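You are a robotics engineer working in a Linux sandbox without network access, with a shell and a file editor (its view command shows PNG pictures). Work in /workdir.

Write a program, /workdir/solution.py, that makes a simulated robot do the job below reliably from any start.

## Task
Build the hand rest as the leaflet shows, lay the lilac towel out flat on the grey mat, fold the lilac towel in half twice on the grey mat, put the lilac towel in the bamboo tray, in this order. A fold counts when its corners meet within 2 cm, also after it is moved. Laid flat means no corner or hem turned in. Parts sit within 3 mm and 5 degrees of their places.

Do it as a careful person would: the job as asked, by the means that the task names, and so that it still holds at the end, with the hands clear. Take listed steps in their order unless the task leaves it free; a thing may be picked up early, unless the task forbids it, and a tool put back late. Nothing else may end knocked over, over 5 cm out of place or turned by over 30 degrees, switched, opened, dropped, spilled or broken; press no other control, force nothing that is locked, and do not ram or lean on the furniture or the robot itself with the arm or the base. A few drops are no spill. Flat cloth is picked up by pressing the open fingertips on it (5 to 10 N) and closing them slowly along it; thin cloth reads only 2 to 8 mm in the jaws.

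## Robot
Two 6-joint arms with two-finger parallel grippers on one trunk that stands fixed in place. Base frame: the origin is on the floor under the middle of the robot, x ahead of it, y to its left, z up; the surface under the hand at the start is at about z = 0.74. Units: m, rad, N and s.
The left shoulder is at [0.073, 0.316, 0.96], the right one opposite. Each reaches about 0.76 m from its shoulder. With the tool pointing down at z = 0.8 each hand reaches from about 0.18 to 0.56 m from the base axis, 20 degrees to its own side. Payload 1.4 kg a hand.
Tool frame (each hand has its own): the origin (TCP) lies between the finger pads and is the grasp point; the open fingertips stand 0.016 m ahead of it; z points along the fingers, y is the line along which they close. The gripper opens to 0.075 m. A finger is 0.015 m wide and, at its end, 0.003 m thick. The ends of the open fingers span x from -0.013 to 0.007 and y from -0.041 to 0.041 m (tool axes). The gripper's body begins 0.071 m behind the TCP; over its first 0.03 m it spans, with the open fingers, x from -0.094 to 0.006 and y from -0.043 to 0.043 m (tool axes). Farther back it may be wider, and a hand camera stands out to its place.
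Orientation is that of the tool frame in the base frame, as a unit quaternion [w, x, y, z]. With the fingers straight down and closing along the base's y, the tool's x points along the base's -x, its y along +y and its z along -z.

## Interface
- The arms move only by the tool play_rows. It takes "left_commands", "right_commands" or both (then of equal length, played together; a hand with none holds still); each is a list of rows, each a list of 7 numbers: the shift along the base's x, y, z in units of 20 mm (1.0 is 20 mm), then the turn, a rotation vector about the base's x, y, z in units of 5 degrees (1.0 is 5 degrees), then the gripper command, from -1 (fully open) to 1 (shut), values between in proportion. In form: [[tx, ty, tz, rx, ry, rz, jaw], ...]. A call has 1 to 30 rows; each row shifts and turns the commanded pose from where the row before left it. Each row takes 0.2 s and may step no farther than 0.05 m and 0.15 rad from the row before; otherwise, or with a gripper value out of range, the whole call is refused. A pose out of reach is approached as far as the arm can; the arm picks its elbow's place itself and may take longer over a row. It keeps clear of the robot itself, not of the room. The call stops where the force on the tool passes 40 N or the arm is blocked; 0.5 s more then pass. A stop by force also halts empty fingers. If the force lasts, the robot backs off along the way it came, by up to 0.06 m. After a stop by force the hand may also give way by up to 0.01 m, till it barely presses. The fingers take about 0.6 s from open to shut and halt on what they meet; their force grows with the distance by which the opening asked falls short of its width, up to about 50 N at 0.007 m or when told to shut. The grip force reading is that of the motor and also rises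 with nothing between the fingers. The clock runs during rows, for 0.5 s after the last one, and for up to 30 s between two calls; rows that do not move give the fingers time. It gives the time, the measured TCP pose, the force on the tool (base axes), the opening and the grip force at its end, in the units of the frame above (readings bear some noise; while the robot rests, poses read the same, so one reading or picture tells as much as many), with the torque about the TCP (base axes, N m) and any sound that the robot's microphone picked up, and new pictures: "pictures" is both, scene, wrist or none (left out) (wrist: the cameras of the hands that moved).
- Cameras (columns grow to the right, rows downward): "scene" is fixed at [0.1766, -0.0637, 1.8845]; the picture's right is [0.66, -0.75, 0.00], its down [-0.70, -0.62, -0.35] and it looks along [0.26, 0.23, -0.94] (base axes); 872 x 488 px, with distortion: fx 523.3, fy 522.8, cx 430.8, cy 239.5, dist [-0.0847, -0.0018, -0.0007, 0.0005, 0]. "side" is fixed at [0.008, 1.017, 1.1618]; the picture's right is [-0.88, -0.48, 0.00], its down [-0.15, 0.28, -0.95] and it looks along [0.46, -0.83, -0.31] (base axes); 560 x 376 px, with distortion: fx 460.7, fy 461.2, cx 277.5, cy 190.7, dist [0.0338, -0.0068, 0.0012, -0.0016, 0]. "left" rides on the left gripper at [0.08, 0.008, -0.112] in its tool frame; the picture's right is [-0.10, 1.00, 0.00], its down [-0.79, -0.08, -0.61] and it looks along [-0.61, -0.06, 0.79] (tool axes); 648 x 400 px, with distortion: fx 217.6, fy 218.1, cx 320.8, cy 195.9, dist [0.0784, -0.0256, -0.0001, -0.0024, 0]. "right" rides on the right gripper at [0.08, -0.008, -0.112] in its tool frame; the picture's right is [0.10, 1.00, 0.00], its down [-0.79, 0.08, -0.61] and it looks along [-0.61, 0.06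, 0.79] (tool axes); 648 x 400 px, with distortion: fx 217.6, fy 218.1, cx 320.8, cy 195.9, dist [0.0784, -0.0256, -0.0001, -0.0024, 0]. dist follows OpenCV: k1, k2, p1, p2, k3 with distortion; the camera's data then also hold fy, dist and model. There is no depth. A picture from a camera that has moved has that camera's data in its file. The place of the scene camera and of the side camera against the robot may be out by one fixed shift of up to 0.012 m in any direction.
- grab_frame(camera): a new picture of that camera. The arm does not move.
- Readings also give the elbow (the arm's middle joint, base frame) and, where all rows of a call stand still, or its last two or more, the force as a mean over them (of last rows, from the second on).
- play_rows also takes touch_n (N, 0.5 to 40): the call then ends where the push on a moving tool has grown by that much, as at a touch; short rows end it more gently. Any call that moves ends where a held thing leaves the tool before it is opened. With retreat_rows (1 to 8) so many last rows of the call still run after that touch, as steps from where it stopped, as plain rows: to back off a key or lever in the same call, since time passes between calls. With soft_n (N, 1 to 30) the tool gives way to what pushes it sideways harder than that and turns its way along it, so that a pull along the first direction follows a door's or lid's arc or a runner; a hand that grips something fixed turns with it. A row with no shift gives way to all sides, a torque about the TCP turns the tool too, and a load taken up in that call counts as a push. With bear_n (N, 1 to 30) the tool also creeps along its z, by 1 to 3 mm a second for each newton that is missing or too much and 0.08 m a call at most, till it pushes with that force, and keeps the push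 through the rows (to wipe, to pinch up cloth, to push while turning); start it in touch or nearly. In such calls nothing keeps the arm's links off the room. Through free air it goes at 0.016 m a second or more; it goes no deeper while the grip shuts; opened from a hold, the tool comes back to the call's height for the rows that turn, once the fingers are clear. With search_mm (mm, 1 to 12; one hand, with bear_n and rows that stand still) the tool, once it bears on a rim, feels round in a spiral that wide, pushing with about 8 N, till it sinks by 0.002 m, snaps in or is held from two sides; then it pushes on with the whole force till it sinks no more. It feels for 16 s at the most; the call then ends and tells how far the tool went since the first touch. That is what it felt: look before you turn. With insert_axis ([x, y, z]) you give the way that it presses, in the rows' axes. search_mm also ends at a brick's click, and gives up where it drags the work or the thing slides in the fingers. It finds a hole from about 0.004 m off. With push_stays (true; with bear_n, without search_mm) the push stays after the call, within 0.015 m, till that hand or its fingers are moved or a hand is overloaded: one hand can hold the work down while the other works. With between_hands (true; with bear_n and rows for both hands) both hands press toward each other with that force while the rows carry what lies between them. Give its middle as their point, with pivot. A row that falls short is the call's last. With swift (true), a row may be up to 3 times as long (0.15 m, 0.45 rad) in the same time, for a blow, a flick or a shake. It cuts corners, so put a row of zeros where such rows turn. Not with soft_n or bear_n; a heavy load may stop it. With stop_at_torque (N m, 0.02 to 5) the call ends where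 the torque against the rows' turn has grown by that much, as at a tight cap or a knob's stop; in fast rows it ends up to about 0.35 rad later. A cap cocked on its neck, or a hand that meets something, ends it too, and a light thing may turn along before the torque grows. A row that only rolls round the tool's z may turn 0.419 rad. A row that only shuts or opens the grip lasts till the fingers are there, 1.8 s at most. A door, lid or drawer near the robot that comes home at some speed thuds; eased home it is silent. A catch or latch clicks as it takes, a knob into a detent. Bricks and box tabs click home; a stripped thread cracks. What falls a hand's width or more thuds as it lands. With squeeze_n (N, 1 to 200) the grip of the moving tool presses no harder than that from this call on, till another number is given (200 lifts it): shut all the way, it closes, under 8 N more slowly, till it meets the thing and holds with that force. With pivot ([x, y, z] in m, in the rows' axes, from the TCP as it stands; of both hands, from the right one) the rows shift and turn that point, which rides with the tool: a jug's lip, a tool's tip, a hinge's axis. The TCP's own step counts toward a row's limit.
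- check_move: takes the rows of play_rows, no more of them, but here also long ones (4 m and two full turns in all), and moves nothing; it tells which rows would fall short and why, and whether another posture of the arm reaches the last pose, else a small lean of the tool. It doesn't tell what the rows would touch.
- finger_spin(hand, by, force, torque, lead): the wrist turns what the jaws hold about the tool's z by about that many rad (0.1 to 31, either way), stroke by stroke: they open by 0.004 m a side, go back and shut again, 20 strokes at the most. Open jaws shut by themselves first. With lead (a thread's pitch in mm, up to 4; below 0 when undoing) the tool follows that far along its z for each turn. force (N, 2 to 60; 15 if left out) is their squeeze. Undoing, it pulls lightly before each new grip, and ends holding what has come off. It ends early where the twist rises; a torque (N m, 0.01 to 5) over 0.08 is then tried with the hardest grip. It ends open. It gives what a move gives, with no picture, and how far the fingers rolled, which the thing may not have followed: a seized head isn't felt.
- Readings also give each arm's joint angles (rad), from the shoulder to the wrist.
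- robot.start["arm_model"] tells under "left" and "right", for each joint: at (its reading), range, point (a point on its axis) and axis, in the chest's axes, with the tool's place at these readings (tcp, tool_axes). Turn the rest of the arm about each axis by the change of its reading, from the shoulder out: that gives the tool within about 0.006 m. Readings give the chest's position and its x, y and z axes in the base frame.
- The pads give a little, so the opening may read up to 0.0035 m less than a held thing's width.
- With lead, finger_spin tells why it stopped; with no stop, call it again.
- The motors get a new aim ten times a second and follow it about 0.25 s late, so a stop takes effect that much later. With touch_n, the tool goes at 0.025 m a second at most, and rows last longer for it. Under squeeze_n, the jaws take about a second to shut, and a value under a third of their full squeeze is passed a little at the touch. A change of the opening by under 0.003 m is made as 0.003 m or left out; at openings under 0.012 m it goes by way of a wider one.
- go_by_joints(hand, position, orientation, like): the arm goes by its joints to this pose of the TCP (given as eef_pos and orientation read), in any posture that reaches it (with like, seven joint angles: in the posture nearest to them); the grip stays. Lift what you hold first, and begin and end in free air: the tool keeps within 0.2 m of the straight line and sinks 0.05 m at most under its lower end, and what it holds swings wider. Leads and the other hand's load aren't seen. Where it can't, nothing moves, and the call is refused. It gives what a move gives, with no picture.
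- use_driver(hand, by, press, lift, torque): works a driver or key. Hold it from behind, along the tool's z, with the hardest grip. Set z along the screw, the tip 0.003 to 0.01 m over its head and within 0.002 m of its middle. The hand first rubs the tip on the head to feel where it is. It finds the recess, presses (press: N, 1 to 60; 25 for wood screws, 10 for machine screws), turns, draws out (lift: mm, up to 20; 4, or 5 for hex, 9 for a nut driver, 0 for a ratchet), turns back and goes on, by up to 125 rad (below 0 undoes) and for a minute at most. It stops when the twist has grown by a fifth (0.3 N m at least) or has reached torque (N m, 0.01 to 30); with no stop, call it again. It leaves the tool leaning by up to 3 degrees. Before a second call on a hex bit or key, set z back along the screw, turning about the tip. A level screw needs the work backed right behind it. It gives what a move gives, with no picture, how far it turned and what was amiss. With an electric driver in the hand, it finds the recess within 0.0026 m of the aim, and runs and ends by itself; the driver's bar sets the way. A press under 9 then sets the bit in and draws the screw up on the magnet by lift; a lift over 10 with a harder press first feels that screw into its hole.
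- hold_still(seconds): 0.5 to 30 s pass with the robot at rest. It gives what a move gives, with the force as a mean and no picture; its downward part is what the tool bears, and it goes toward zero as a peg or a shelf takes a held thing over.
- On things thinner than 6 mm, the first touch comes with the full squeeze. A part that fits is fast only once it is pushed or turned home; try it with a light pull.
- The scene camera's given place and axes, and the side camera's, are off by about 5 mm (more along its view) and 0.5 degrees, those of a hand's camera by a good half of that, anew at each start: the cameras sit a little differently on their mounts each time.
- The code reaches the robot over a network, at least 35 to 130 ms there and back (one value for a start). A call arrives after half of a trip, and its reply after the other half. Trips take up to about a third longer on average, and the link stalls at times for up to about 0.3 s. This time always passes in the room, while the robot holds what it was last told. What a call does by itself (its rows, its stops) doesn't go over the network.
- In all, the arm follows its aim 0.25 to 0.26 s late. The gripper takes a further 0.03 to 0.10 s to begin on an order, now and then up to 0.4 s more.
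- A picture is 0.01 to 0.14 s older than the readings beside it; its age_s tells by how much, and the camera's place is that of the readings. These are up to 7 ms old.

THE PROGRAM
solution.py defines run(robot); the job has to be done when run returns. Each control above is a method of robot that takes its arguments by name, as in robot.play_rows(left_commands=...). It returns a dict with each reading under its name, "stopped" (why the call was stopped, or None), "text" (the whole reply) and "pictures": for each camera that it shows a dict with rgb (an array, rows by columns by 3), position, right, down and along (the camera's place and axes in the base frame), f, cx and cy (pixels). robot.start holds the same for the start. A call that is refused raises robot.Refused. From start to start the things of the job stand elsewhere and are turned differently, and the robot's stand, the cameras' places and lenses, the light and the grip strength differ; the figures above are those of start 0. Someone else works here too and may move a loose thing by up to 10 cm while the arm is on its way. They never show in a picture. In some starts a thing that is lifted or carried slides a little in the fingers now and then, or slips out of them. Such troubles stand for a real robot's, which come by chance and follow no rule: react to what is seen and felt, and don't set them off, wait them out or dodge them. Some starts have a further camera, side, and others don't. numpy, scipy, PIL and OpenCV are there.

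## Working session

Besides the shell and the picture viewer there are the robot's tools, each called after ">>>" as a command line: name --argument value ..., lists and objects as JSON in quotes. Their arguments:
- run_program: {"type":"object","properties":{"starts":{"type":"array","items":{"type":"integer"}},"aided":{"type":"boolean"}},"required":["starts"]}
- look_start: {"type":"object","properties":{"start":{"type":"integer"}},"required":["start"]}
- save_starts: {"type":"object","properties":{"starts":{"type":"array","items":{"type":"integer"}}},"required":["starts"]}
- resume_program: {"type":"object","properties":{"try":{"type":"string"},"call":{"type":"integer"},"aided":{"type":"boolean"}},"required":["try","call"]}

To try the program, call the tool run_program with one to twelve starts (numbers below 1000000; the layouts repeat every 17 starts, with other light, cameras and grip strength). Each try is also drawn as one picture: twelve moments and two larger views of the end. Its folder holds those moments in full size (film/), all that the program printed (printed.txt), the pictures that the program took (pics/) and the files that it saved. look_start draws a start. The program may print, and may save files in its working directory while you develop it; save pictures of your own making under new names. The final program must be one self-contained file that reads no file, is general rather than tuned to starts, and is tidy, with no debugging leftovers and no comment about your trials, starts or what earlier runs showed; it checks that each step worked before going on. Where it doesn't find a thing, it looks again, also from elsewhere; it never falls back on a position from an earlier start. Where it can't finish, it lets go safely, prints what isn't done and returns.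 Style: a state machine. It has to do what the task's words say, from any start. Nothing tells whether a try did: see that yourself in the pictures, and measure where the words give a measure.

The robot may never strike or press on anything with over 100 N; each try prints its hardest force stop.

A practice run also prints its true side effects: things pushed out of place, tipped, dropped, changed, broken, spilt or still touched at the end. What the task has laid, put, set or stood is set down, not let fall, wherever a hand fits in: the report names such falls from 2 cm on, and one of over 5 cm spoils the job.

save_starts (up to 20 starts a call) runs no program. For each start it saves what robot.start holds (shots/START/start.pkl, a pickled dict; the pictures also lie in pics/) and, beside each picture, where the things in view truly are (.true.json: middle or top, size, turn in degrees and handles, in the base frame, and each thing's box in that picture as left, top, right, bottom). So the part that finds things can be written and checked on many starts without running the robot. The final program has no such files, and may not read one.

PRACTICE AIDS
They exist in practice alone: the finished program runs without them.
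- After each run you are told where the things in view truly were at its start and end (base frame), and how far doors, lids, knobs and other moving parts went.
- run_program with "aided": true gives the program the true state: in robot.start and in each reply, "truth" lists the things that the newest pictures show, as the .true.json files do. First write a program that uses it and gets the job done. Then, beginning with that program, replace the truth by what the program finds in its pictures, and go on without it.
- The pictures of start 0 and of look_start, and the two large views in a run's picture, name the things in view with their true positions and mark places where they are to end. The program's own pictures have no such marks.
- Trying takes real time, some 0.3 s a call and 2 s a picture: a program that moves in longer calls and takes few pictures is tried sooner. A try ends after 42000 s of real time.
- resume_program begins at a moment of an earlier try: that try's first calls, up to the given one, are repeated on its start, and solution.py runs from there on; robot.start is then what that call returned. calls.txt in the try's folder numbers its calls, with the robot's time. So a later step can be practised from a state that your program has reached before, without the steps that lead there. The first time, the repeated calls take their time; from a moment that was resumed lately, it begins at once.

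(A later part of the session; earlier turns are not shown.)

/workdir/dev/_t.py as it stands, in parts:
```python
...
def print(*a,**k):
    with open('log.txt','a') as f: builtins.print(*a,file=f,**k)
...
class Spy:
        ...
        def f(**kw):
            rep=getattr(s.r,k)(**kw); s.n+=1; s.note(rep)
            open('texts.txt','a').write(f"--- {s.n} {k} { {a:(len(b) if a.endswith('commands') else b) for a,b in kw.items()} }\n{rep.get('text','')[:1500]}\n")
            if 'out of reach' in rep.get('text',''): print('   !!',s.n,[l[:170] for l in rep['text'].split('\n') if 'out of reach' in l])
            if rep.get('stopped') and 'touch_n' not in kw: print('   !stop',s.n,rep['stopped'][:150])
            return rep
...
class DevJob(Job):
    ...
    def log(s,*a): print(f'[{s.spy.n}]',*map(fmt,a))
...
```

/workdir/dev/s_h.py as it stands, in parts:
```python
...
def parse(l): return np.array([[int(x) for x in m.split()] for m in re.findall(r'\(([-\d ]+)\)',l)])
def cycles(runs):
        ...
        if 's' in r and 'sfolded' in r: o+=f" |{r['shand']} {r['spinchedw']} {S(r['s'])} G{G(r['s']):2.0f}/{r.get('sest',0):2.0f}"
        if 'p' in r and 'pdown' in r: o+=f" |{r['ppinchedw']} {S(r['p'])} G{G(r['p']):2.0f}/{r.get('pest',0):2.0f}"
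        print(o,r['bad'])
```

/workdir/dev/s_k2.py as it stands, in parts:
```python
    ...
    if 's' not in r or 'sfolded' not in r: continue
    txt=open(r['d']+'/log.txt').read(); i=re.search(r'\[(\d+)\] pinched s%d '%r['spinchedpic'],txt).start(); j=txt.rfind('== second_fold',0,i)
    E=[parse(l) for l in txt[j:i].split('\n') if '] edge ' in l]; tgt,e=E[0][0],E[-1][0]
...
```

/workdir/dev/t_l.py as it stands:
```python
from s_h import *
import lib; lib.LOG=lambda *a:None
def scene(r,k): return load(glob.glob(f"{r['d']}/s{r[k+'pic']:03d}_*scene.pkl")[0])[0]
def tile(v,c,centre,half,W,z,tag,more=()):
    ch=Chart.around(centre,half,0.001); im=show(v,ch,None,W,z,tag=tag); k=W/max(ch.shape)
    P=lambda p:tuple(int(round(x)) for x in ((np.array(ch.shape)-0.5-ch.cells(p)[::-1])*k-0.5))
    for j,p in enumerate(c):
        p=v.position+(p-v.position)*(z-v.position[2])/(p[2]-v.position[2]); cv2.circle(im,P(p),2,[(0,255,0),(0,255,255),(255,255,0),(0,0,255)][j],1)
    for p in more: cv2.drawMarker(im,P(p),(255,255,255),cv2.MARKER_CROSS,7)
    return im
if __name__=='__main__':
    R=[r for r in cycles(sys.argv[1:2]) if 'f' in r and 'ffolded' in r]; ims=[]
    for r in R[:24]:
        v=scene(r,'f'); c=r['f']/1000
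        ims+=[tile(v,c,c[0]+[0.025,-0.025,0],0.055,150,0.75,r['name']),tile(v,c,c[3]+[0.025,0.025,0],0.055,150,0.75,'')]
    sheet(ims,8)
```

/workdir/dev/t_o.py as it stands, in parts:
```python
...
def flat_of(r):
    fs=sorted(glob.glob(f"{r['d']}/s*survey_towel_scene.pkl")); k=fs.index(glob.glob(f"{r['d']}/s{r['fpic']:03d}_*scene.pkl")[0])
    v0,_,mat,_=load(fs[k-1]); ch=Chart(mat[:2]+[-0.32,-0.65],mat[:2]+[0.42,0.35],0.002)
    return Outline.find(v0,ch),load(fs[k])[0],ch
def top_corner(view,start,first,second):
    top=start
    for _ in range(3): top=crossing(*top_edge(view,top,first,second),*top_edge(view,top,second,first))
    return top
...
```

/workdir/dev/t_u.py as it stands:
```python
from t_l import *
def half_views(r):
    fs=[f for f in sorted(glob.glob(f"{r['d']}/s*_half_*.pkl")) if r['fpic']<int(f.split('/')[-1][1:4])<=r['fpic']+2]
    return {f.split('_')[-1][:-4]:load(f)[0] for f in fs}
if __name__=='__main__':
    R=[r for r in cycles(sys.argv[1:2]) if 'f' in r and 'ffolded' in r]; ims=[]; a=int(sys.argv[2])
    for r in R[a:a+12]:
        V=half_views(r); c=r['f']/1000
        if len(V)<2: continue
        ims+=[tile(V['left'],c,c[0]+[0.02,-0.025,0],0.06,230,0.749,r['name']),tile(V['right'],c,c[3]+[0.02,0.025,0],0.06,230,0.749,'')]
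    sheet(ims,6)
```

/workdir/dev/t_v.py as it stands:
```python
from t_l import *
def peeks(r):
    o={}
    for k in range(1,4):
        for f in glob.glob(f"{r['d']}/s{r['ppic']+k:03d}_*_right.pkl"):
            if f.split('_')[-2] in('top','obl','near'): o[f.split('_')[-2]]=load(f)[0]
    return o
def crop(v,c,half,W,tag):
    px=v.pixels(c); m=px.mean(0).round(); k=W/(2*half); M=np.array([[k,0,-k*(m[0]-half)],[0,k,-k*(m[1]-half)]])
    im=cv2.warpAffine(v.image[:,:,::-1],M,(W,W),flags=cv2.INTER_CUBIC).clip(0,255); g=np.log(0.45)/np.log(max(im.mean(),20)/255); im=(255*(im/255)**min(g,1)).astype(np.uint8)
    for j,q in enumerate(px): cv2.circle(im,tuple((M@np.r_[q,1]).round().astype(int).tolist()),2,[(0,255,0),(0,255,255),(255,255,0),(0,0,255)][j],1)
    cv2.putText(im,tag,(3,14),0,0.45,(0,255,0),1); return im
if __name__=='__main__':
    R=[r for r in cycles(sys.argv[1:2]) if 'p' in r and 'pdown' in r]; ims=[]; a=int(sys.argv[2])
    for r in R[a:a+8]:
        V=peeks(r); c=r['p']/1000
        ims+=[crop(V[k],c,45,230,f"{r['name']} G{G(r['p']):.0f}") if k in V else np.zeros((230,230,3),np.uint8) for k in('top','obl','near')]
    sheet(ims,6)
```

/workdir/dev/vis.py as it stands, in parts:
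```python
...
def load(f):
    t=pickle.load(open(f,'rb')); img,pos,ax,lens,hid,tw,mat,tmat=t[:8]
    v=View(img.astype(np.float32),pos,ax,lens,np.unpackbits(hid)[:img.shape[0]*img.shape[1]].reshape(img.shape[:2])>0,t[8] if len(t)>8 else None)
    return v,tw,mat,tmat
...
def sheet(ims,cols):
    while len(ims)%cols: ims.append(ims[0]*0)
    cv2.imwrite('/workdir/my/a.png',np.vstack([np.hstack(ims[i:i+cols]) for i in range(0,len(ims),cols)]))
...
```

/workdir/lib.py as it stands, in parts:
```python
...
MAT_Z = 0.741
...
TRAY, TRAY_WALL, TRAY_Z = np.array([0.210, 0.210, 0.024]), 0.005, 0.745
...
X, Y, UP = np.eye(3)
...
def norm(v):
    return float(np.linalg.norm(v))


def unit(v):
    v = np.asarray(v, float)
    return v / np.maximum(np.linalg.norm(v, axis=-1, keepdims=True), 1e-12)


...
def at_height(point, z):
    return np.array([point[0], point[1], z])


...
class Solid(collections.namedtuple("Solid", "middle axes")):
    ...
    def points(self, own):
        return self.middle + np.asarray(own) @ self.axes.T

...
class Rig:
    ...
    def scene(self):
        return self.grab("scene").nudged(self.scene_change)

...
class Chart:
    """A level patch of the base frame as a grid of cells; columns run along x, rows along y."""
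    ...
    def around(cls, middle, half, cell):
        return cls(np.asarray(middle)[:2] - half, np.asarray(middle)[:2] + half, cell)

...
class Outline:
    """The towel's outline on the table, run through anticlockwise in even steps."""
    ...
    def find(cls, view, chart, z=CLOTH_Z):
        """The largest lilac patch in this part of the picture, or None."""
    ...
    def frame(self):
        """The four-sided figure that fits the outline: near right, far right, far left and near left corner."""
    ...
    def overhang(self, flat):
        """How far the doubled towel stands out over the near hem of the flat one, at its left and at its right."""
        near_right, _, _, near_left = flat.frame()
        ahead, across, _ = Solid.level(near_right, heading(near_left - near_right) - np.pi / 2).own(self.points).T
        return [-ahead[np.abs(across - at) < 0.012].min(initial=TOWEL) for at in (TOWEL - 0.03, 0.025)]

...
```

View /workdir/my/a.png

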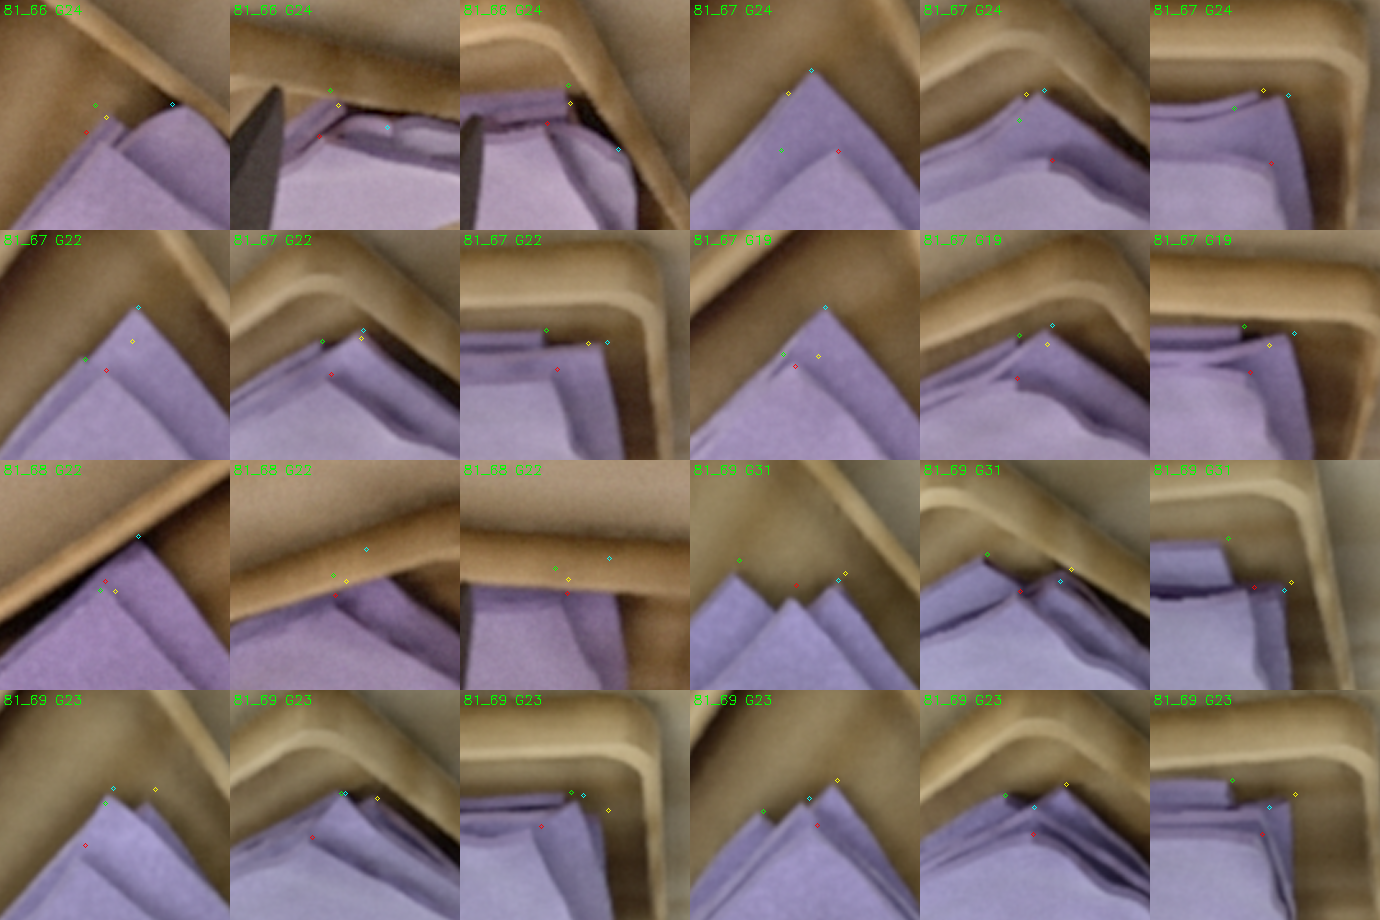

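```bash
cd /workdir && cat > dev/t_p.py <<'EOF'
from t_o import *
from t_u import half_views
from t_v import peeks
def feats(v,middle,level):
    outline=Outline.find(v,Chart.around(middle,0.14,0.001),level+0.011)
    nr,fr,fl,nl=outline.frame(); ahead,right=unit(fl-nl),unit(nr-nl)
    top=top_corner(v,at_height(nl+0.01*(ahead+right),level+0.023),ahead,right)
    ahead=unit(fr-nr+fl-nl); left=np.cross(UP,ahead)
    own=(outline.points-top)@np.array([ahead,left]).T; x,y=own.T
    ex=lambda m,a,f:f(a[m]) if m.any() else np.nan
    d=dict(nearL=ex(abs(y+0.015)<0.012,x,np.min),leftN=ex(abs(x-0.02)<0.012,y,np.max),farL=ex(abs(y+0.02)<0.012,x,np.max),rightN=ex(abs(x-0.025)<0.012,y,np.min),
        nearR=ex(abs(y+0.115)<0.012,x,np.min),farR=ex(abs(y+0.115)<0.012,x,np.max),leftF=ex(abs(x-0.115)<0.012,y,np.max),rightF=ex(abs(x-0.115)<0.012,y,np.min),
        diag=((y-x)/2**.5).max())
    near=own[(x<0.025)&(y>-0.025)]
    lower=np.array([near[np.argmin(near@[np.cos(a),-np.sin(a)])] for a in (0.25,np.pi/4,1.3)])
    return top,np.array([ahead,left]),{k:1000*a for k,a in d.items()},1000*lower
if __name__=='__main__':
    D=[]
    for r in cycles(sys.argv[1:]):
        if not('p' in r and 'pdown' in r and 'sfolded' in r): continue
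        c=r['p']/1000; top,ax,f,lower=feats(scene(r,'p'),c.mean(0)+[0.07,-0.07,0],TRAY_Z); F=r['f']; t=1000*(c-c[3])@ax.T
        flat,v,ch=flat_of(r); oh=1000*np.array(Outline.find(v,ch).overhang(flat)); s=r['s']/1000
        top2,ax2,f2,lower2=feats(scene(r,'s'),s.mean(0)+[0.07,-0.07,0],MAT_Z)
        D.append(dict(name=r['name'],hand=r['shand'],f=f,t=t,G=G(r['p']),toperr=1000*(top-c[3])@ax.T,lower=lower,oh=oh,L=(F[1]-F[0])[:2],R=(F[2]-F[3])[:2],
            f2=f2,lower2=lower2,t2=1000*(s-s[3])@ax2.T,b2=1000*(flat.frame()[3]-top2)@ax2.T,top2err=1000*(top2-s[3])@ax2.T,w=r['ppinchedw']))
    pickle.dump(D,open('/workdir/my/D.pkl','wb'))
EOF
python3 dev/t_p.py 079 080 081; cat > dev/t_q.py <<'EOF'
import pickle,numpy as np,itertools
np.set_printoptions(precision=1,suppress=True,linewidth=200)
D=pickle.load(open('/workdir/my/D.pkl','rb')); A=lambda k:np.array([d[k] for d in D]); F=lambda k,n='f':np.array([d[n][k] for d in D])
T,T2,Gs=A('t'),A('t2'),A('G'); st=lambda a:f'{np.median(a,0)} sd {a.std(0)} mad {1.48*np.median(abs(a-np.median(a,0)),0)}'
if __name__=='__main__':
    print(len(D),'top err',st(A('toperr')),'on mat',st(A('top2err')))
    print('b2 err',st(A('b2')-T2[:,0])); print('b2 vs tray BL',st(T[:,0]-A('b2')))
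    for j in range(3): print('drag',j,st(T[:,j]-T2[:,j]))
    print('TL-BL',st(T[:,1]-T[:,0]),'minus L',st(T[:,1]-T[:,0]-A('L')))
    print('TR vs lower',*[st(T[:,2]-A('lower')[:,k]) for k in range(3)],sep='\n  ')
    for d in D:
        if d['t'][0,0]>9 or d['t'][0,1]<-9: print(d['name'],d['hand'],round(d['G']),d['t'][:3].ravel().round(),'b2',d['b2'].round(),{k:round(v) for k,v in d['f'].items() if k in('farL','rightN','leftN','nearL','nearR')})
EOF
python3 dev/t_q.py
```

```text
72 top err [-0.  -0.9] sd [2.7 1.5] mad [2.  0.9] on mat [-0.6  0.5] sd [6.7 8.6] mad [2.  1.9]
b2 err [ 6.9 -0.1] sd [8.1 8.9] mad [5.  3.2]
b2 vs tray BL [-3.6  5. ] sd [9.4 8.7] mad [6.2 4.3]
drag 0 [3.  4.8] sd [6.4 4.2] mad [4.9 3.8]
drag 1 [5.4 6.5] sd [4.5 3.4] mad [3.9 3.5]
drag 2 [5.5 4.7] sd [3.1 3.1] mad [2.8 2.9]
TL-BL [1.6 7.9] sd [8.5 5.2] mad [4.4 5.3] minus L [1.9 2.7] sd [4.  4.1] mad [2.6 3.9]
TR vs lower
  [1.8 9.3] sd [6.6 7.3] mad [5.5 6.1]
  [-3.1  2.6] sd [6.7 5.5] mad [3.1 2.2]
  [-7.4  0.1] sd [4.3 3.6] mad [2.9 2. ]
79_35 r 26 [-15. -16.  -6.  -4.  -5.   9.] b2 [ -5. -18.] {'nearL': -17, 'leftN': 10, 'farL': 141, 'rightN': -150, 'nearR': -8}
79_35 r 28 [-23. -11. -20.  -5.  -6.  11.] b2 [ -6. -16.] {'nearL': -22, 'leftN': 14, 'farL': 144, 'rightN': -144, 'nearR': -12}
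79_35 r 26 [-16. -10. -17.  -5.  -4.  13.] b2 [-11.  -9.] {'nearL': -15, 'leftN': 16, 'farL': 141, 'rightN': -143, 'nearR': -2}
79_43 r 31 [-13. -12.  15.   2.  13.   7.] b2 [  4. -13.] {'nearL': -12, 'leftN': 7, 'farL': 158, 'rightN': -146, 'nearR': -5}
79_45 r 26 [19. 17.  4. 20.  6. 21.] b2 [22.  9.] {'nearL': -1, 'leftN': 21, 'farL': 153, 'rightN': -133, 'nearR': 4}
80_46 r 21 [10.  8. -1. 21.  1. 16.] b2 [13. -8.] {'nearL': 2, 'leftN': 22, 'farL': 155, 'rightN': -129, 'nearR': 7}
80_47 r 13 [11. -0.  6.  6.  4. 11.] b2 [20. -0.] {'nearL': 3, 'leftN': 10, 'farL': 151, 'rightN': -145, 'nearR': 7}
80_50 l 21 [10. 10. 14. 15. -3. 12.] b2 [4. 4.] {'nearL': -5, 'leftN': 15, 'farL': 147, 'rightN': -139, 'nearR': 3}
80_50 l 26 [18.  3. 22. 14. -2. 14.] b2 [11.  0.] {'nearL': 0, 'leftN': 16, 'farL': 152, 'rightN': -143, 'nearR': 10}
80_51 l 18 [14. -5. 16.  9.  3.  8.] b2 [15. -7.] {'nearL': -2, 'leftN': 8, 'farL': 149, 'rightN': -146, 'nearR': 4}
80_51 l 28 [17. 14. 10. 26.  3. 22.] b2 [19.  8.] {'nearL': 1, 'leftN': 25, 'farL': 147, 'rightN': -129, 'nearR': 7}
80_52 r 34 [-12. -32.  -7. -13.  -4.  -0.] b2 [ -9. -33.] {'nearL': -7, 'leftN': 3, 'farL': 151, 'rightN': -156, 'nearR': -3}
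80_53 r 25 [  2. -22.   2.  -4.  -3.   2.] b2 [ -2. -25.] {'nearL': 0, 'leftN': 7, 'farL': 147, 'rightN': -143, 'nearR': 6}
80_54 l 31 [20.  6. 28. 13. -1. 12.] b2 [22.  5.] {'nearL': 1, 'leftN': 17, 'farL': 160, 'rightN': -136, 'nearR': 9}
81_59 r 18 [  5. -11.  12.   6.  -2.   0.] b2 [  3. -14.] {'nearL': 1, 'leftN': 5, 'farL': 154, 'rightN': -146, 'nearR': 8}
81_59 r 16 [  0. -11.   1.   3.  -1.   5.] b2 [  5. -15.] {'nearL': -1, 'leftN': 4, 'farL': 149, 'rightN': -150, 'nearR': 4}
81_67 l 24 [ -2. -15. -12.  -3. -13.   6.] b2 [ -0. -12.] {'nearL': 0, 'leftN': 13, 'farL': 148, 'rightN': -145, 'nearR': 1}
81_69 r 31 [-8. -9. 15. 12. 11. 10.] b2 [  7. -16.] {'nearL': -5, 'leftN': 11, 'farL': 155, 'rightN': -147, 'nearR': 6}
81_69 r 23 [ -3. -12.   5.  10.  -2.   2.] b2 [  9. -16.] {'nearL': -2, 'leftN': 12, 'farL': 147, 'rightN': -143, 'nearR': 12}
81_70 r 21 [11.  0. 18. 11. 14.  7.] b2 [ 7. -0.] {'nearL': 5, 'leftN': 12, 'farL': 164, 'rightN': -139, 'nearR': 12}
```

```bash
cd /workdir && cat > dev/t_q2.py <<'EOF'
from t_q import *
lo=A('lower'); oh=A('oh'); b2=A('b2'); z=np.zeros((len(D),2))
def Gof(*ps):
    P=np.stack(ps,1); return np.linalg.norm(P[:,:,None]-P[:,None],axis=3).max((1,2))
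def rep(n,g):
    o=np.argsort(g); bad=Gs[o]>20.4; print(f'{n:22s} sd {(g-Gs).std():.1f} bad ranks',[(int(i),round(g[o][i]),round(Gs[o][i])) for i in np.flatnonzero(bad)[:7]],'good',(~bad).sum())
if __name__=='__main__':
    w=-F('rightN'); bt=np.c_[lo[:,0,0]+np.maximum(0,oh[:,0]-5),-1.6*(w-140.5)]
    rep('old',Gof(z,*lo.transpose(1,0,2),bt))
    bm=b2+[-3.6,5]; print('bt',st(bt-T[:,0]),'\nbm',st(bm-T[:,0])); b=(bt+bm)/2; print('b',st(b-T[:,0]))
    tr=np.c_[lo[:,1,0]-2,lo[:,2,1]]; print('tr',st(tr-T[:,2]))
    for n,B in (('bt',[bt]),('bm',[bm]),('b',[b]),('both',[bt,bm])):
        rep(n,Gof(z,*lo.transpose(1,0,2),*B)); rep(n+' tr',Gof(z,lo[:,0],tr,*B)); rep(n+' tr tl',Gof(z,lo[:,0],tr,*B,*[x+[2,9] for x in B]))
        rep(n+' tr tl L',Gof(z,lo[:,0],tr,*B,*[x+[2,3]+A('L') for x in B]))
EOF
python3 dev/t_q2.py
```

```text
old                    sd 5.2 bad ranks [(0, 8, 25), (4, 11, 21), (19, 17, 22), (20, 17, 31), (25, 18, 23), (27, 18, 26), (30, 19, 21)] good 37
bt [1.1 2. ] sd [6.4 5.4] mad [4.5 4.6] 
bm [ 0. -0.] sd [9.4 8.7] mad [6.2 4.3]
b [0.1 0.1] sd [6.6 5.4] mad [5.4 3.3]
tr [ 1.1 -0.1] sd [6.7 3.6] mad [3.1 2. ]
bt                     sd 5.2 bad ranks [(0, 8, 25), (4, 11, 21), (19, 17, 22), (20, 17, 31), (25, 18, 23), (27, 18, 26), (30, 19, 21)] good 37
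bt tr                  sd 5.2 bad ranks [(0, 9, 25), (9, 13, 21), (16, 15, 31), (18, 15, 21), (19, 15, 25), (26, 16, 23), (28, 16, 22)] good 37
bt tr tl               sd 5.4 bad ranks [(0, 9, 25), (6, 13, 21), (13, 15, 21), (17, 16, 23), (18, 16, 22), (22, 17, 26), (24, 18, 31)] good 37
bt tr tl L             sd 5.1 bad ranks [(3, 12, 25), (4, 13, 21), (13, 15, 21), (16, 16, 31), (20, 16, 22), (23, 18, 26), (31, 20, 22)] good 37
bm                     sd 8.3 bad ranks [(1, 11, 21), (12, 15, 26), (24, 19, 22), (27, 20, 21), (29, 20, 24), (30, 21, 31), (34, 22, 23)] good 37
bm tr                  sd 8.4 bad ranks [(6, 13, 21), (10, 13, 26), (19, 15, 21), (20, 15, 25), (30, 18, 24), (31, 18, 22), (33, 19, 33)] good 37
bm tr tl               sd 8.8 bad ranks [(13, 15, 25), (18, 17, 26), (20, 17, 21), (23, 18, 24), (25, 18, 21), (26, 18, 22), (30, 19, 33)] good 37
bm tr tl L             sd 9.2 bad ranks [(16, 17, 21), (18, 17, 21), (23, 18, 24), (26, 18, 22), (34, 22, 23), (35, 22, 25), (39, 24, 26)] good 37
b                      sd 5.2 bad ranks [(0, 11, 21), (10, 15, 26), (21, 17, 24), (22, 17, 31), (23, 17, 25), (28, 18, 22), (29, 18, 23)] good 37
b tr                   sd 5.2 bad ranks [(5, 13, 21), (11, 13, 26), (18, 15, 31), (19, 15, 21), (20, 15, 25), (26, 16, 25), (32, 17, 22)] good 37
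b tr tl                sd 5.4 bad ranks [(7, 13, 26), (13, 15, 21), (17, 16, 21), (19, 16, 25), (20, 16, 25), (24, 17, 22), (29, 18, 23)] good 37
b tr tl L              sd 5.6 bad ranks [(9, 14, 21), (14, 16, 21), (15, 16, 25), (23, 17, 22), (28, 18, 24), (29, 18, 23), (32, 20, 26)] good 37
both                   sd 8.0 bad ranks [(0, 11, 21), (16, 18, 26), (21, 19, 22), (25, 20, 21), (27, 21, 31), (31, 22, 23), (32, 22, 24)] good 37
both tr                sd 8.3 bad ranks [(4, 13, 21), (11, 15, 21), (12, 15, 25), (22, 17, 26), (25, 18, 22), (28, 19, 33), (33, 21, 31)] good 37
both tr tl             sd 8.7 bad ranks [(12, 17, 21), (13, 18, 21), (14, 18, 22), (18, 19, 33), (20, 20, 26), (24, 21, 23), (25, 21, 28)] good 37
both tr tl L           sd 9.3 bad ranks [(8, 17, 21), (9, 17, 21), (14, 18, 22), (31, 24, 26), (34, 24, 23), (35, 25, 23), (36, 25, 21)] good 37
```

```bash
cd /workdir && cat > dev/t_w.py <<'EOF'
from t_v import *
from t_o import top_corner
R=[r for r in cycles(sys.argv[1:2]) if 'p' in r and 'pdown' in r]; ims=[]
for r in R:
    V=peeks(r); c=r['p']/1000
    if len(V)<3: continue
    o=Outline.find(scene(r,'p'),Chart.around(c.mean(0)+[0.07,-0.07,0],0.14,0.001),TRAY_Z+0.011); nr,fr,fl,nl=o.frame(); ahead=unit(fr-nr+fl-nl); left=np.cross(UP,ahead); ax=np.array([ahead,left])
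    ch=Chart.around(nl+0.015*(ahead-left),0.05,0.0005); t=1000*(c-c[3])@ax.T
    top=top_corner(V['top'],at_height(nl+0.01*(ahead-left),0.767),ahead,-left)
    ot=Outline.find(V['top'],ch,0.758); own=(ot.points[ot.seen]-top)@ax.T; own=own[(own[:,0]<0.03)&(own[:,1]>-0.03)]
    lo=[own[np.argmin(own@[np.cos(a),-np.sin(a)])] for a in (0.3,np.pi/4,1.27)]
    on=Outline.find(V['near'],ch,0.748); pn=on.points[on.seen]; own=(pn-top)@ax.T; m=(own[:,0]<0.04)&(own[:,1]>-0.035); k=np.argmin(own[m]@[np.cos(0.3),-np.sin(0.3)]); bl=own[m][k]
    print(r['name'],round(G(r['p'])),'true',t[:3].ravel().round(),'top',(1000*(top-c[3])[:2]).round(),'lo',(1000*np.ravel(lo)).round(),'BL',(1000*bl).round(),'cam',(1000*(V['near'].position-c[0])).round())
    ims+=[tile(V['top'],c,c.mean(0),0.04,170,0.76,r['name'],[top]),tile(V['near'],c,c.mean(0),0.04,170,0.748,'',[pn[m][k]])]
sheet(ims,8)
EOF
python3 dev/t_w.py 081
```

```text
81_59 14 true [ 3. -7.  4.  4.  2.  7.] top [ -3. -14.] lo [ 5. 16.  5. 18.  7. 19.] BL [5. 3.] cam [-150.   24.  120.]
81_59 18 true [  5. -11.  12.   6.  -2.   0.] top [-0. -1.] lo [-1.  1.  0.  2. 11.  6.] BL [  4. -14.] cam [-154.   19.  121.]
81_59 16 true [  0. -11.   1.   3.  -1.   5.] top [  2. -11.] lo [-1. 14.  0. 15.  0. 15.] BL [-2. -3.] cam [-152.   15.  120.]
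81_60 11 true [7. 1. 8. 8. 1. 7.] top [ 3. -0.] lo [-0.  5.  1.  6.  3.  7.] BL [11.  4.] cam [-153.   10.  122.]
81_61 18 true [ 6. 11. 10. 14.  8. 13.] top [4. 0.] lo [ 4.  9.  5. 11. 10. 13.] BL [1. 7.] cam [-149.   23.  121.]
81_61 17 true [ 8.  9. 10. 15.  3. 13.] top [22. -1.] lo [-15.  11. -15.  11.  -8.  14.] BL [-13.   7.] cam [-156.   13.  123.]
81_64 16 true [ 6.  4.  7. 13.  6. 15.] top [ 0. -3.] lo [ 6. 13.  7. 15.  9. 16.] BL [4. 4.] cam [-154.   24.  122.]
81_64 14 true [ 7. -3. 12.  7.  3.  8.] top [ 1. -3.] lo [2. 7. 3. 9. 5. 9.] BL [ 5. -6.] cam [-155.   35.  120.]
81_66 24 true [ 5.  5.  7.  6.  9. 23.] top [32. -4.] lo [-26.   1. -13.  21.  -9.  22.] BL [-23.  -4.] cam [-149.   70.  116.]
81_67 24 true [ -2. -15. -12.  -3. -13.   6.] top [  0. -13.] lo [-13.  18. -13.  18. -12.  20.] BL [-8.  6.] cam [-163.   40.  124.]
81_67 22 true [-1. -5.  5.  9. -3. 17.] top [-2. -1.] lo [-2. 15. -2. 15. -0. 17.] BL [ 3. -8.] cam [-151.   50.  121.]
81_67 19 true [ 4. -4.  9.  4.  1. 14.] top [36.  3.] lo [-37.  13. -35.  15. -33.  15.] BL [-26.   9.] cam [-159.   22.  124.]
81_68 22 true [ 4. -7.  7. -2. -1. 14.] top [-1. -1.] lo [-1. 13. -1. 14.  3. 17.] BL [23. 11.] cam [-171.   22.  125.]
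81_69 31 true [-8. -9. 15. 12. 11. 10.] top [ -0. -15.] lo [-12.   1. -11.   3.  12.  23.] BL [-6. -1.] cam [-148.   52.  120.]
81_69 23 true [ 5.  8.  9. 21.  1. 13.] top [ 2. -4.] lo [-2. 15. -2. 15.  8. 22.] BL [6. 7.] cam [-156.   36.  123.]
81_69 23 true [ -3. -12.   5.  10.  -2.   2.] top [-1. -3.] lo [ -5. -10.   3.  11.   4.  11.] BL [  2. -14.] cam [-148.   53.  118.]
81_70 14 true [ 6.  1.  8. 10.  1. 14.] top [ 2. -2.] lo [ 1. 11.  2. 13.  4. 14.] BL [ 8. -5.] cam [-154.   16.  122.]
81_70 21 true [11.  0. 18. 11. 14.  7.] top [ 54. -33.] lo [-52.  23. -51.  25. -39.  37.] BL [-44.  20.] cam [-148.   43.  122.]
81_70 11 true [ 5. -1.  4.  7.  2. 10.] top [ 2. -2.] lo [ 3.  9.  4. 10.  6. 11.] BL [ 4. -5.] cam [-150.   29.  122.]
81_72 13 true [ 2. -4.  4.  9. -2.  6.] top [  2. -11.] lo [-2. 13. -1. 15.  5. 19.] BL [0. 3.] cam [-165.   23.  125.]
81_73 16 true [-0.  8. -1. 13.  4. 15.] top [ 1. -4.] lo [-1. 13.  0. 15.  2. 16.] BL [-0.  6.] cam [-149.   26.  125.]
```

View /workdir/my/a.png

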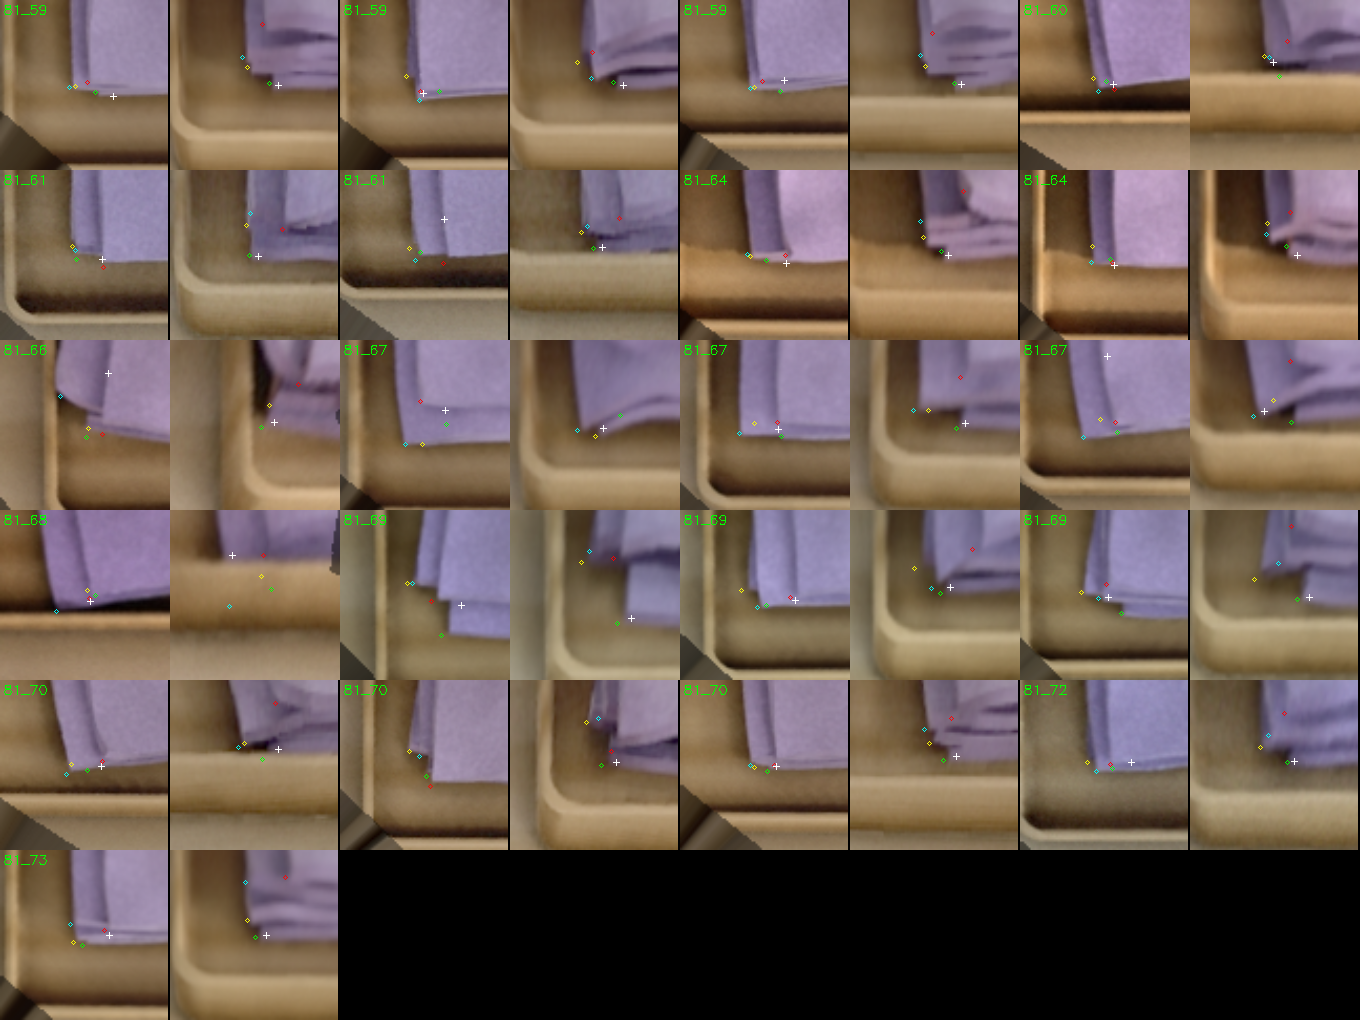

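```bash
cd /workdir && cat > dev/t_w.py <<'EOF'
from t_v import *
from t_p import feats
R=[r for r in cycles(sys.argv[1:]) if 'p' in r and 'pdown' in r]; E=[]
for r in R:
    V=peeks(r); c=r['p']/1000
    if 'near' not in V: continue
    top,ax,f,lower=feats(scene(r,'p'),c.mean(0)+[0.07,-0.07,0],TRAY_Z); t=1000*(c-c[3])@ax.T; v=V['near']
    ch=Chart.around(top+0.012*(ax[0]-ax[1]),0.05,0.0005)
    def own(z):
        o=Outline.find(v,ch,z); p=1000*(o.points[o.seen]-top)@ax.T; return p[(p[:,0]<40)&(p[:,1]>-40)]
    p=own(0.748); bl=p[np.argmin(p@[np.cos(0.3),-np.sin(0.3)])]+[-1,3]
    q=own(0.757); lf=q[np.argmin(q@[np.cos(1.3),-np.sin(1.3)])]
    B=bl+[0,lower[2][1]-lf[1]]; P=np.vstack([[0,0],lower,B]); g=np.linalg.norm(P[:,None]-P,axis=2).max()
    E.append(np.r_[B-t[0],bl-t[0],g-G(r['p'])])
    print(r['name'],round(G(r['p'])),round(g),'true',t[:3].ravel().round(),'lo',np.ravel(lower).round(),'B',B.round(),'lf',lf.round(),'w',round(1.6*(f['rightN']+140.5)))
E=np.array(E); print(np.median(E,0),E.std(0),1.48*np.median(abs(E-np.median(E,0)),0))
EOF
python3 dev/t_w.py 081
```

```text
81_59 14 14 true [ 3. -7.  4.  4.  2.  7.] lo [3. 2. 5. 6. 7. 7.] B [ 1. -5.] lf [3. 7.] w -3
81_59 18 20 true [  5. -11.  12.   6.  -2.   0.] lo [ 2. -2.  3. -1. 16.  5.] B [  4. -11.] lf [9. 4.] w -9
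81_59 16 16 true [  0. -11.   1.   3.  -1.   5.] lo [ 1. -1.  3.  3.  4.  3.] B [ -2. -12.] lf [-2.  4.] w -16
81_60 11 13 true [7. 1. 8. 8. 1. 7.] lo [1. 0. 2. 4. 5. 6.] B [11.  6.] lf [3. 7.] w 6
81_61 18 15 true [ 6. 11. 10. 14.  8. 13.] lo [ 4.  3.  7.  8. 10. 10.] B [ 4. 10.] lf [-4. 10.] w 12
81_61 17 14 true [ 8.  9. 10. 15.  3. 13.] lo [ 2.  4.  5.  9.  9. 11.] B [6. 5.] lf [ 5. 12.] w 5
81_64 16 20 true [ 6.  4.  7. 13.  6. 15.] lo [ 6.  7.  9. 12. 14. 14.] B [3. 5.] lf [ 1. 13.] w 7
81_64 14 14 true [ 7. -3. 12.  7.  3.  8.] lo [ 4.  3.  6.  7. 10.  9.] B [ 2. -4.] lf [1. 7.] w 0
81_66 24 30 true [ 5.  5.  7.  6.  9. 23.] lo [ 2. -4. 11. 18. 18. 22.] B [5. 5.] lf [35. 21.] w 9
81_67 24 12 true [ -2. -15. -12.  -3. -13.   6.] lo [ 1.  3.  2.  7.  7. 10.] B [3. 8.] lf [-4.  7.] w -7
81_67 22 20 true [-1. -5.  5.  9. -3. 17.] lo [-1.  8.  2. 13.  3. 14.] B [ 0. -6.] lf [ 0. 14.] w -2
81_67 19 13 true [ 4. -4.  9.  4.  1. 14.] lo [-0.  6.  2. 10.  5. 12.] B [ 8. 10.] lf [ 2. 12.] w -7
81_68 22 26 true [ 4. -7.  7. -2. -1. 14.] lo [ 0.  9.  2. 12.  5. 14.] B [23. 12.] lf [14. 16.] w -5
81_69 31 34 true [-8. -9. 15. 12. 11. 10.] lo [ -5. -13.  -4. -11.  20.  10.] B [ -5. -10.] lf [10.  7.] w -10
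81_69 23 24 true [ 5.  8.  9. 21.  1. 13.] lo [-0.  8.  2. 13. 12. 21.] B [5. 9.] lf [ 8. 18.] w 11
81_69 23 23 true [ -3. -12.   5.  10.  -2.   2.] lo [ 0. -5.  6.  9.  8. 10.] B [ -1. -11.] lf [1. 9.] w -4
81_70 14 20 true [ 6.  1.  8. 10.  1. 14.] lo [ 2. 10.  5. 13.  6. 14.] B [14. 14.] lf [ 4. 12.] w 3
81_70 21 24 true [11.  0. 18. 11. 14.  7.] lo [ 6. -4.  7. -0. 21. 11.] B [13.  0.] lf [20. 10.] w 2
81_70 11 17 true [ 5. -1.  4.  7.  2. 10.] lo [ 6. -1. 10.  8. 13. 10.] B [9. 2.] lf [6. 6.] w -5
81_72 13 15 true [ 2. -4.  4.  9. -2.  6.] lo [-1. -2.  3.  5.  8.  8.] B [-1. -4.] lf [-1.  7.] w -6
81_73 16 18 true [-0.  8. -1. 13.  4. 15.] lo [ 0.  6.  3. 11. 10. 14.] B [-2. 10.] lf [-5. 11.] w 8
[ 0.334  0.592  0.334 -0.912  1.189] [5.087 7.033 5.087 7.185 4.064] [4.11  1.861 4.11  0.834 3.417]
```

```bash
cd /workdir && cat > dev/t_x.py <<'EOF'
from t_u import *
E=[]
for r in cycles(sys.argv[1:]):
    if 'f' not in r or 'ffolded' not in r: continue
    V=half_views(r); txt=open(r['d']+'/log.txt').read(); i=txt.index(f"== first_fold call {r['call']} ")
    if len(V)<2: continue
    tl,tr=[parse(l)[0]/1000 for l in txt[i:].split('\n') if '] look ' in l][:2]; across=unit(tl-tr); ahead=np.cross(across,UP); F=r['f']; o=[]
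    for v,t,s,T in((V['left'],tl,-1,F[1]-F[0]),(V['right'],tr,1,F[2]-F[3])):
        ol=Outline.find(v,Chart.around(t,0.075,0.001),0.748); p=1000*(ol.points[ol.seen]-t)@np.array([ahead,s*across]).T
        near=p[p[:,1]<40]; side=p[p[:,0]<25]
        o+=[near[:,0].min(),T[0],side[:,1].min(),s*T[1]]
    print(r['name'],np.round(o).astype(int)); E.append(o)
E=np.array(E)
for k in(0,2,4,6): d=E[:,k]-np.minimum(E[:,k+1],0); print(np.median(d),d.std())
EOF
python3 dev/t_x.py 081 | awk '{printf "%s%s",$0,(NR%2?"  |  ":"\n")}'
```

```text
81_59 [  1   0 -10  -6  -1  -4  -1  19]  |  81_59 [ -2  10 -14 -10  -2  -6  -2  19]
81_59 [ -3   1 -15  -3  -1  -6  -4  19]  |  81_60 [-4 -3 -9 -4  0  0 -1 15]
81_60 [-34 -36  -4   6   0  -3  -1  21]  |  81_60 [-31 -31  -8  -4  -2  -3  -1  13]
81_61 [-34 -29 -13  -7 -34 -31   1  16]  |  81_61 [-28 -30  -4  11  -3  -5  -3  18]
81_61 [-3 11 -2  1 -4  0 -2 14]  |  81_61 [  1   1 -10  -3   1  -4  -2  20]
81_64 [  0  -1 -11  -7   0   2  -1  23]  |  81_64 [ 0  3 -9 -4 -1  1 -1 17]
81_64 [ 3  2 -9 -1  1  7 -2 17]  |  81_64 [ -3  -6  -9   0 -19 -18  -1  11]
81_66 [-24 -17 -17 -13 -16 -13   1  12]  |  81_66 [ -3 -14 -11  -3  -4  -9  -9   8]
81_66 [ -1   0 -11  -4   0   2   0  10]  |  81_67 [-11 -10 -14  -9  -6 -20  -3  13]
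81_67 [ -1   4 -15 -11  -2  -3  -1   8]  |  81_67 [  0   4 -17 -11   3   0  -2  22]
81_68 [-27 -28  -7   1   1  -6  -2  20]  |  81_68 [  0  -3 -12 -10  -4  -7  -2  19]
81_68 [-30 -30  -9  -2  -3  -1   1  15]  |  81_69 [-26   3 -24 -32  -1   5   1  21]
81_69 [ -2   2 -11 -10   2   0  -1  16]  |  81_69 [ -1   1 -18 -15   1  -5  -3  18]
81_70 [  0   1 -14  -8   3  -2  -2  22]  |  81_70 [  4   4 -12  -5  -7  14  -9  19]
81_70 [  0   0 -15   1   0  -3  -3  14]  |  81_72 [ -1   2 -12  -9  -2  -4  -3  21]
81_72 [-31 -36  -5  -1  -5  -8   1  15]  |  81_72 [-30 -25  -9  -2  -3  -6   0  15]
81_73 [-25 -26  -9  -2   3   1  -2  22]  |  81_73 [ 1 -4 -7  0  1 -2 -1 18]
81_73 [-31 -29  -2   6   2   1  -4  18]  |  81_73 [-8 -1 -7 -2 -1 -3  0 20]
-0.01140411229792589 5.427044832281856  |  -5.0212514729807785 3.4729587246530427
2.3557804656230736 3.559207860046833  |  -1.4544605231108703 2.194804135593229
```

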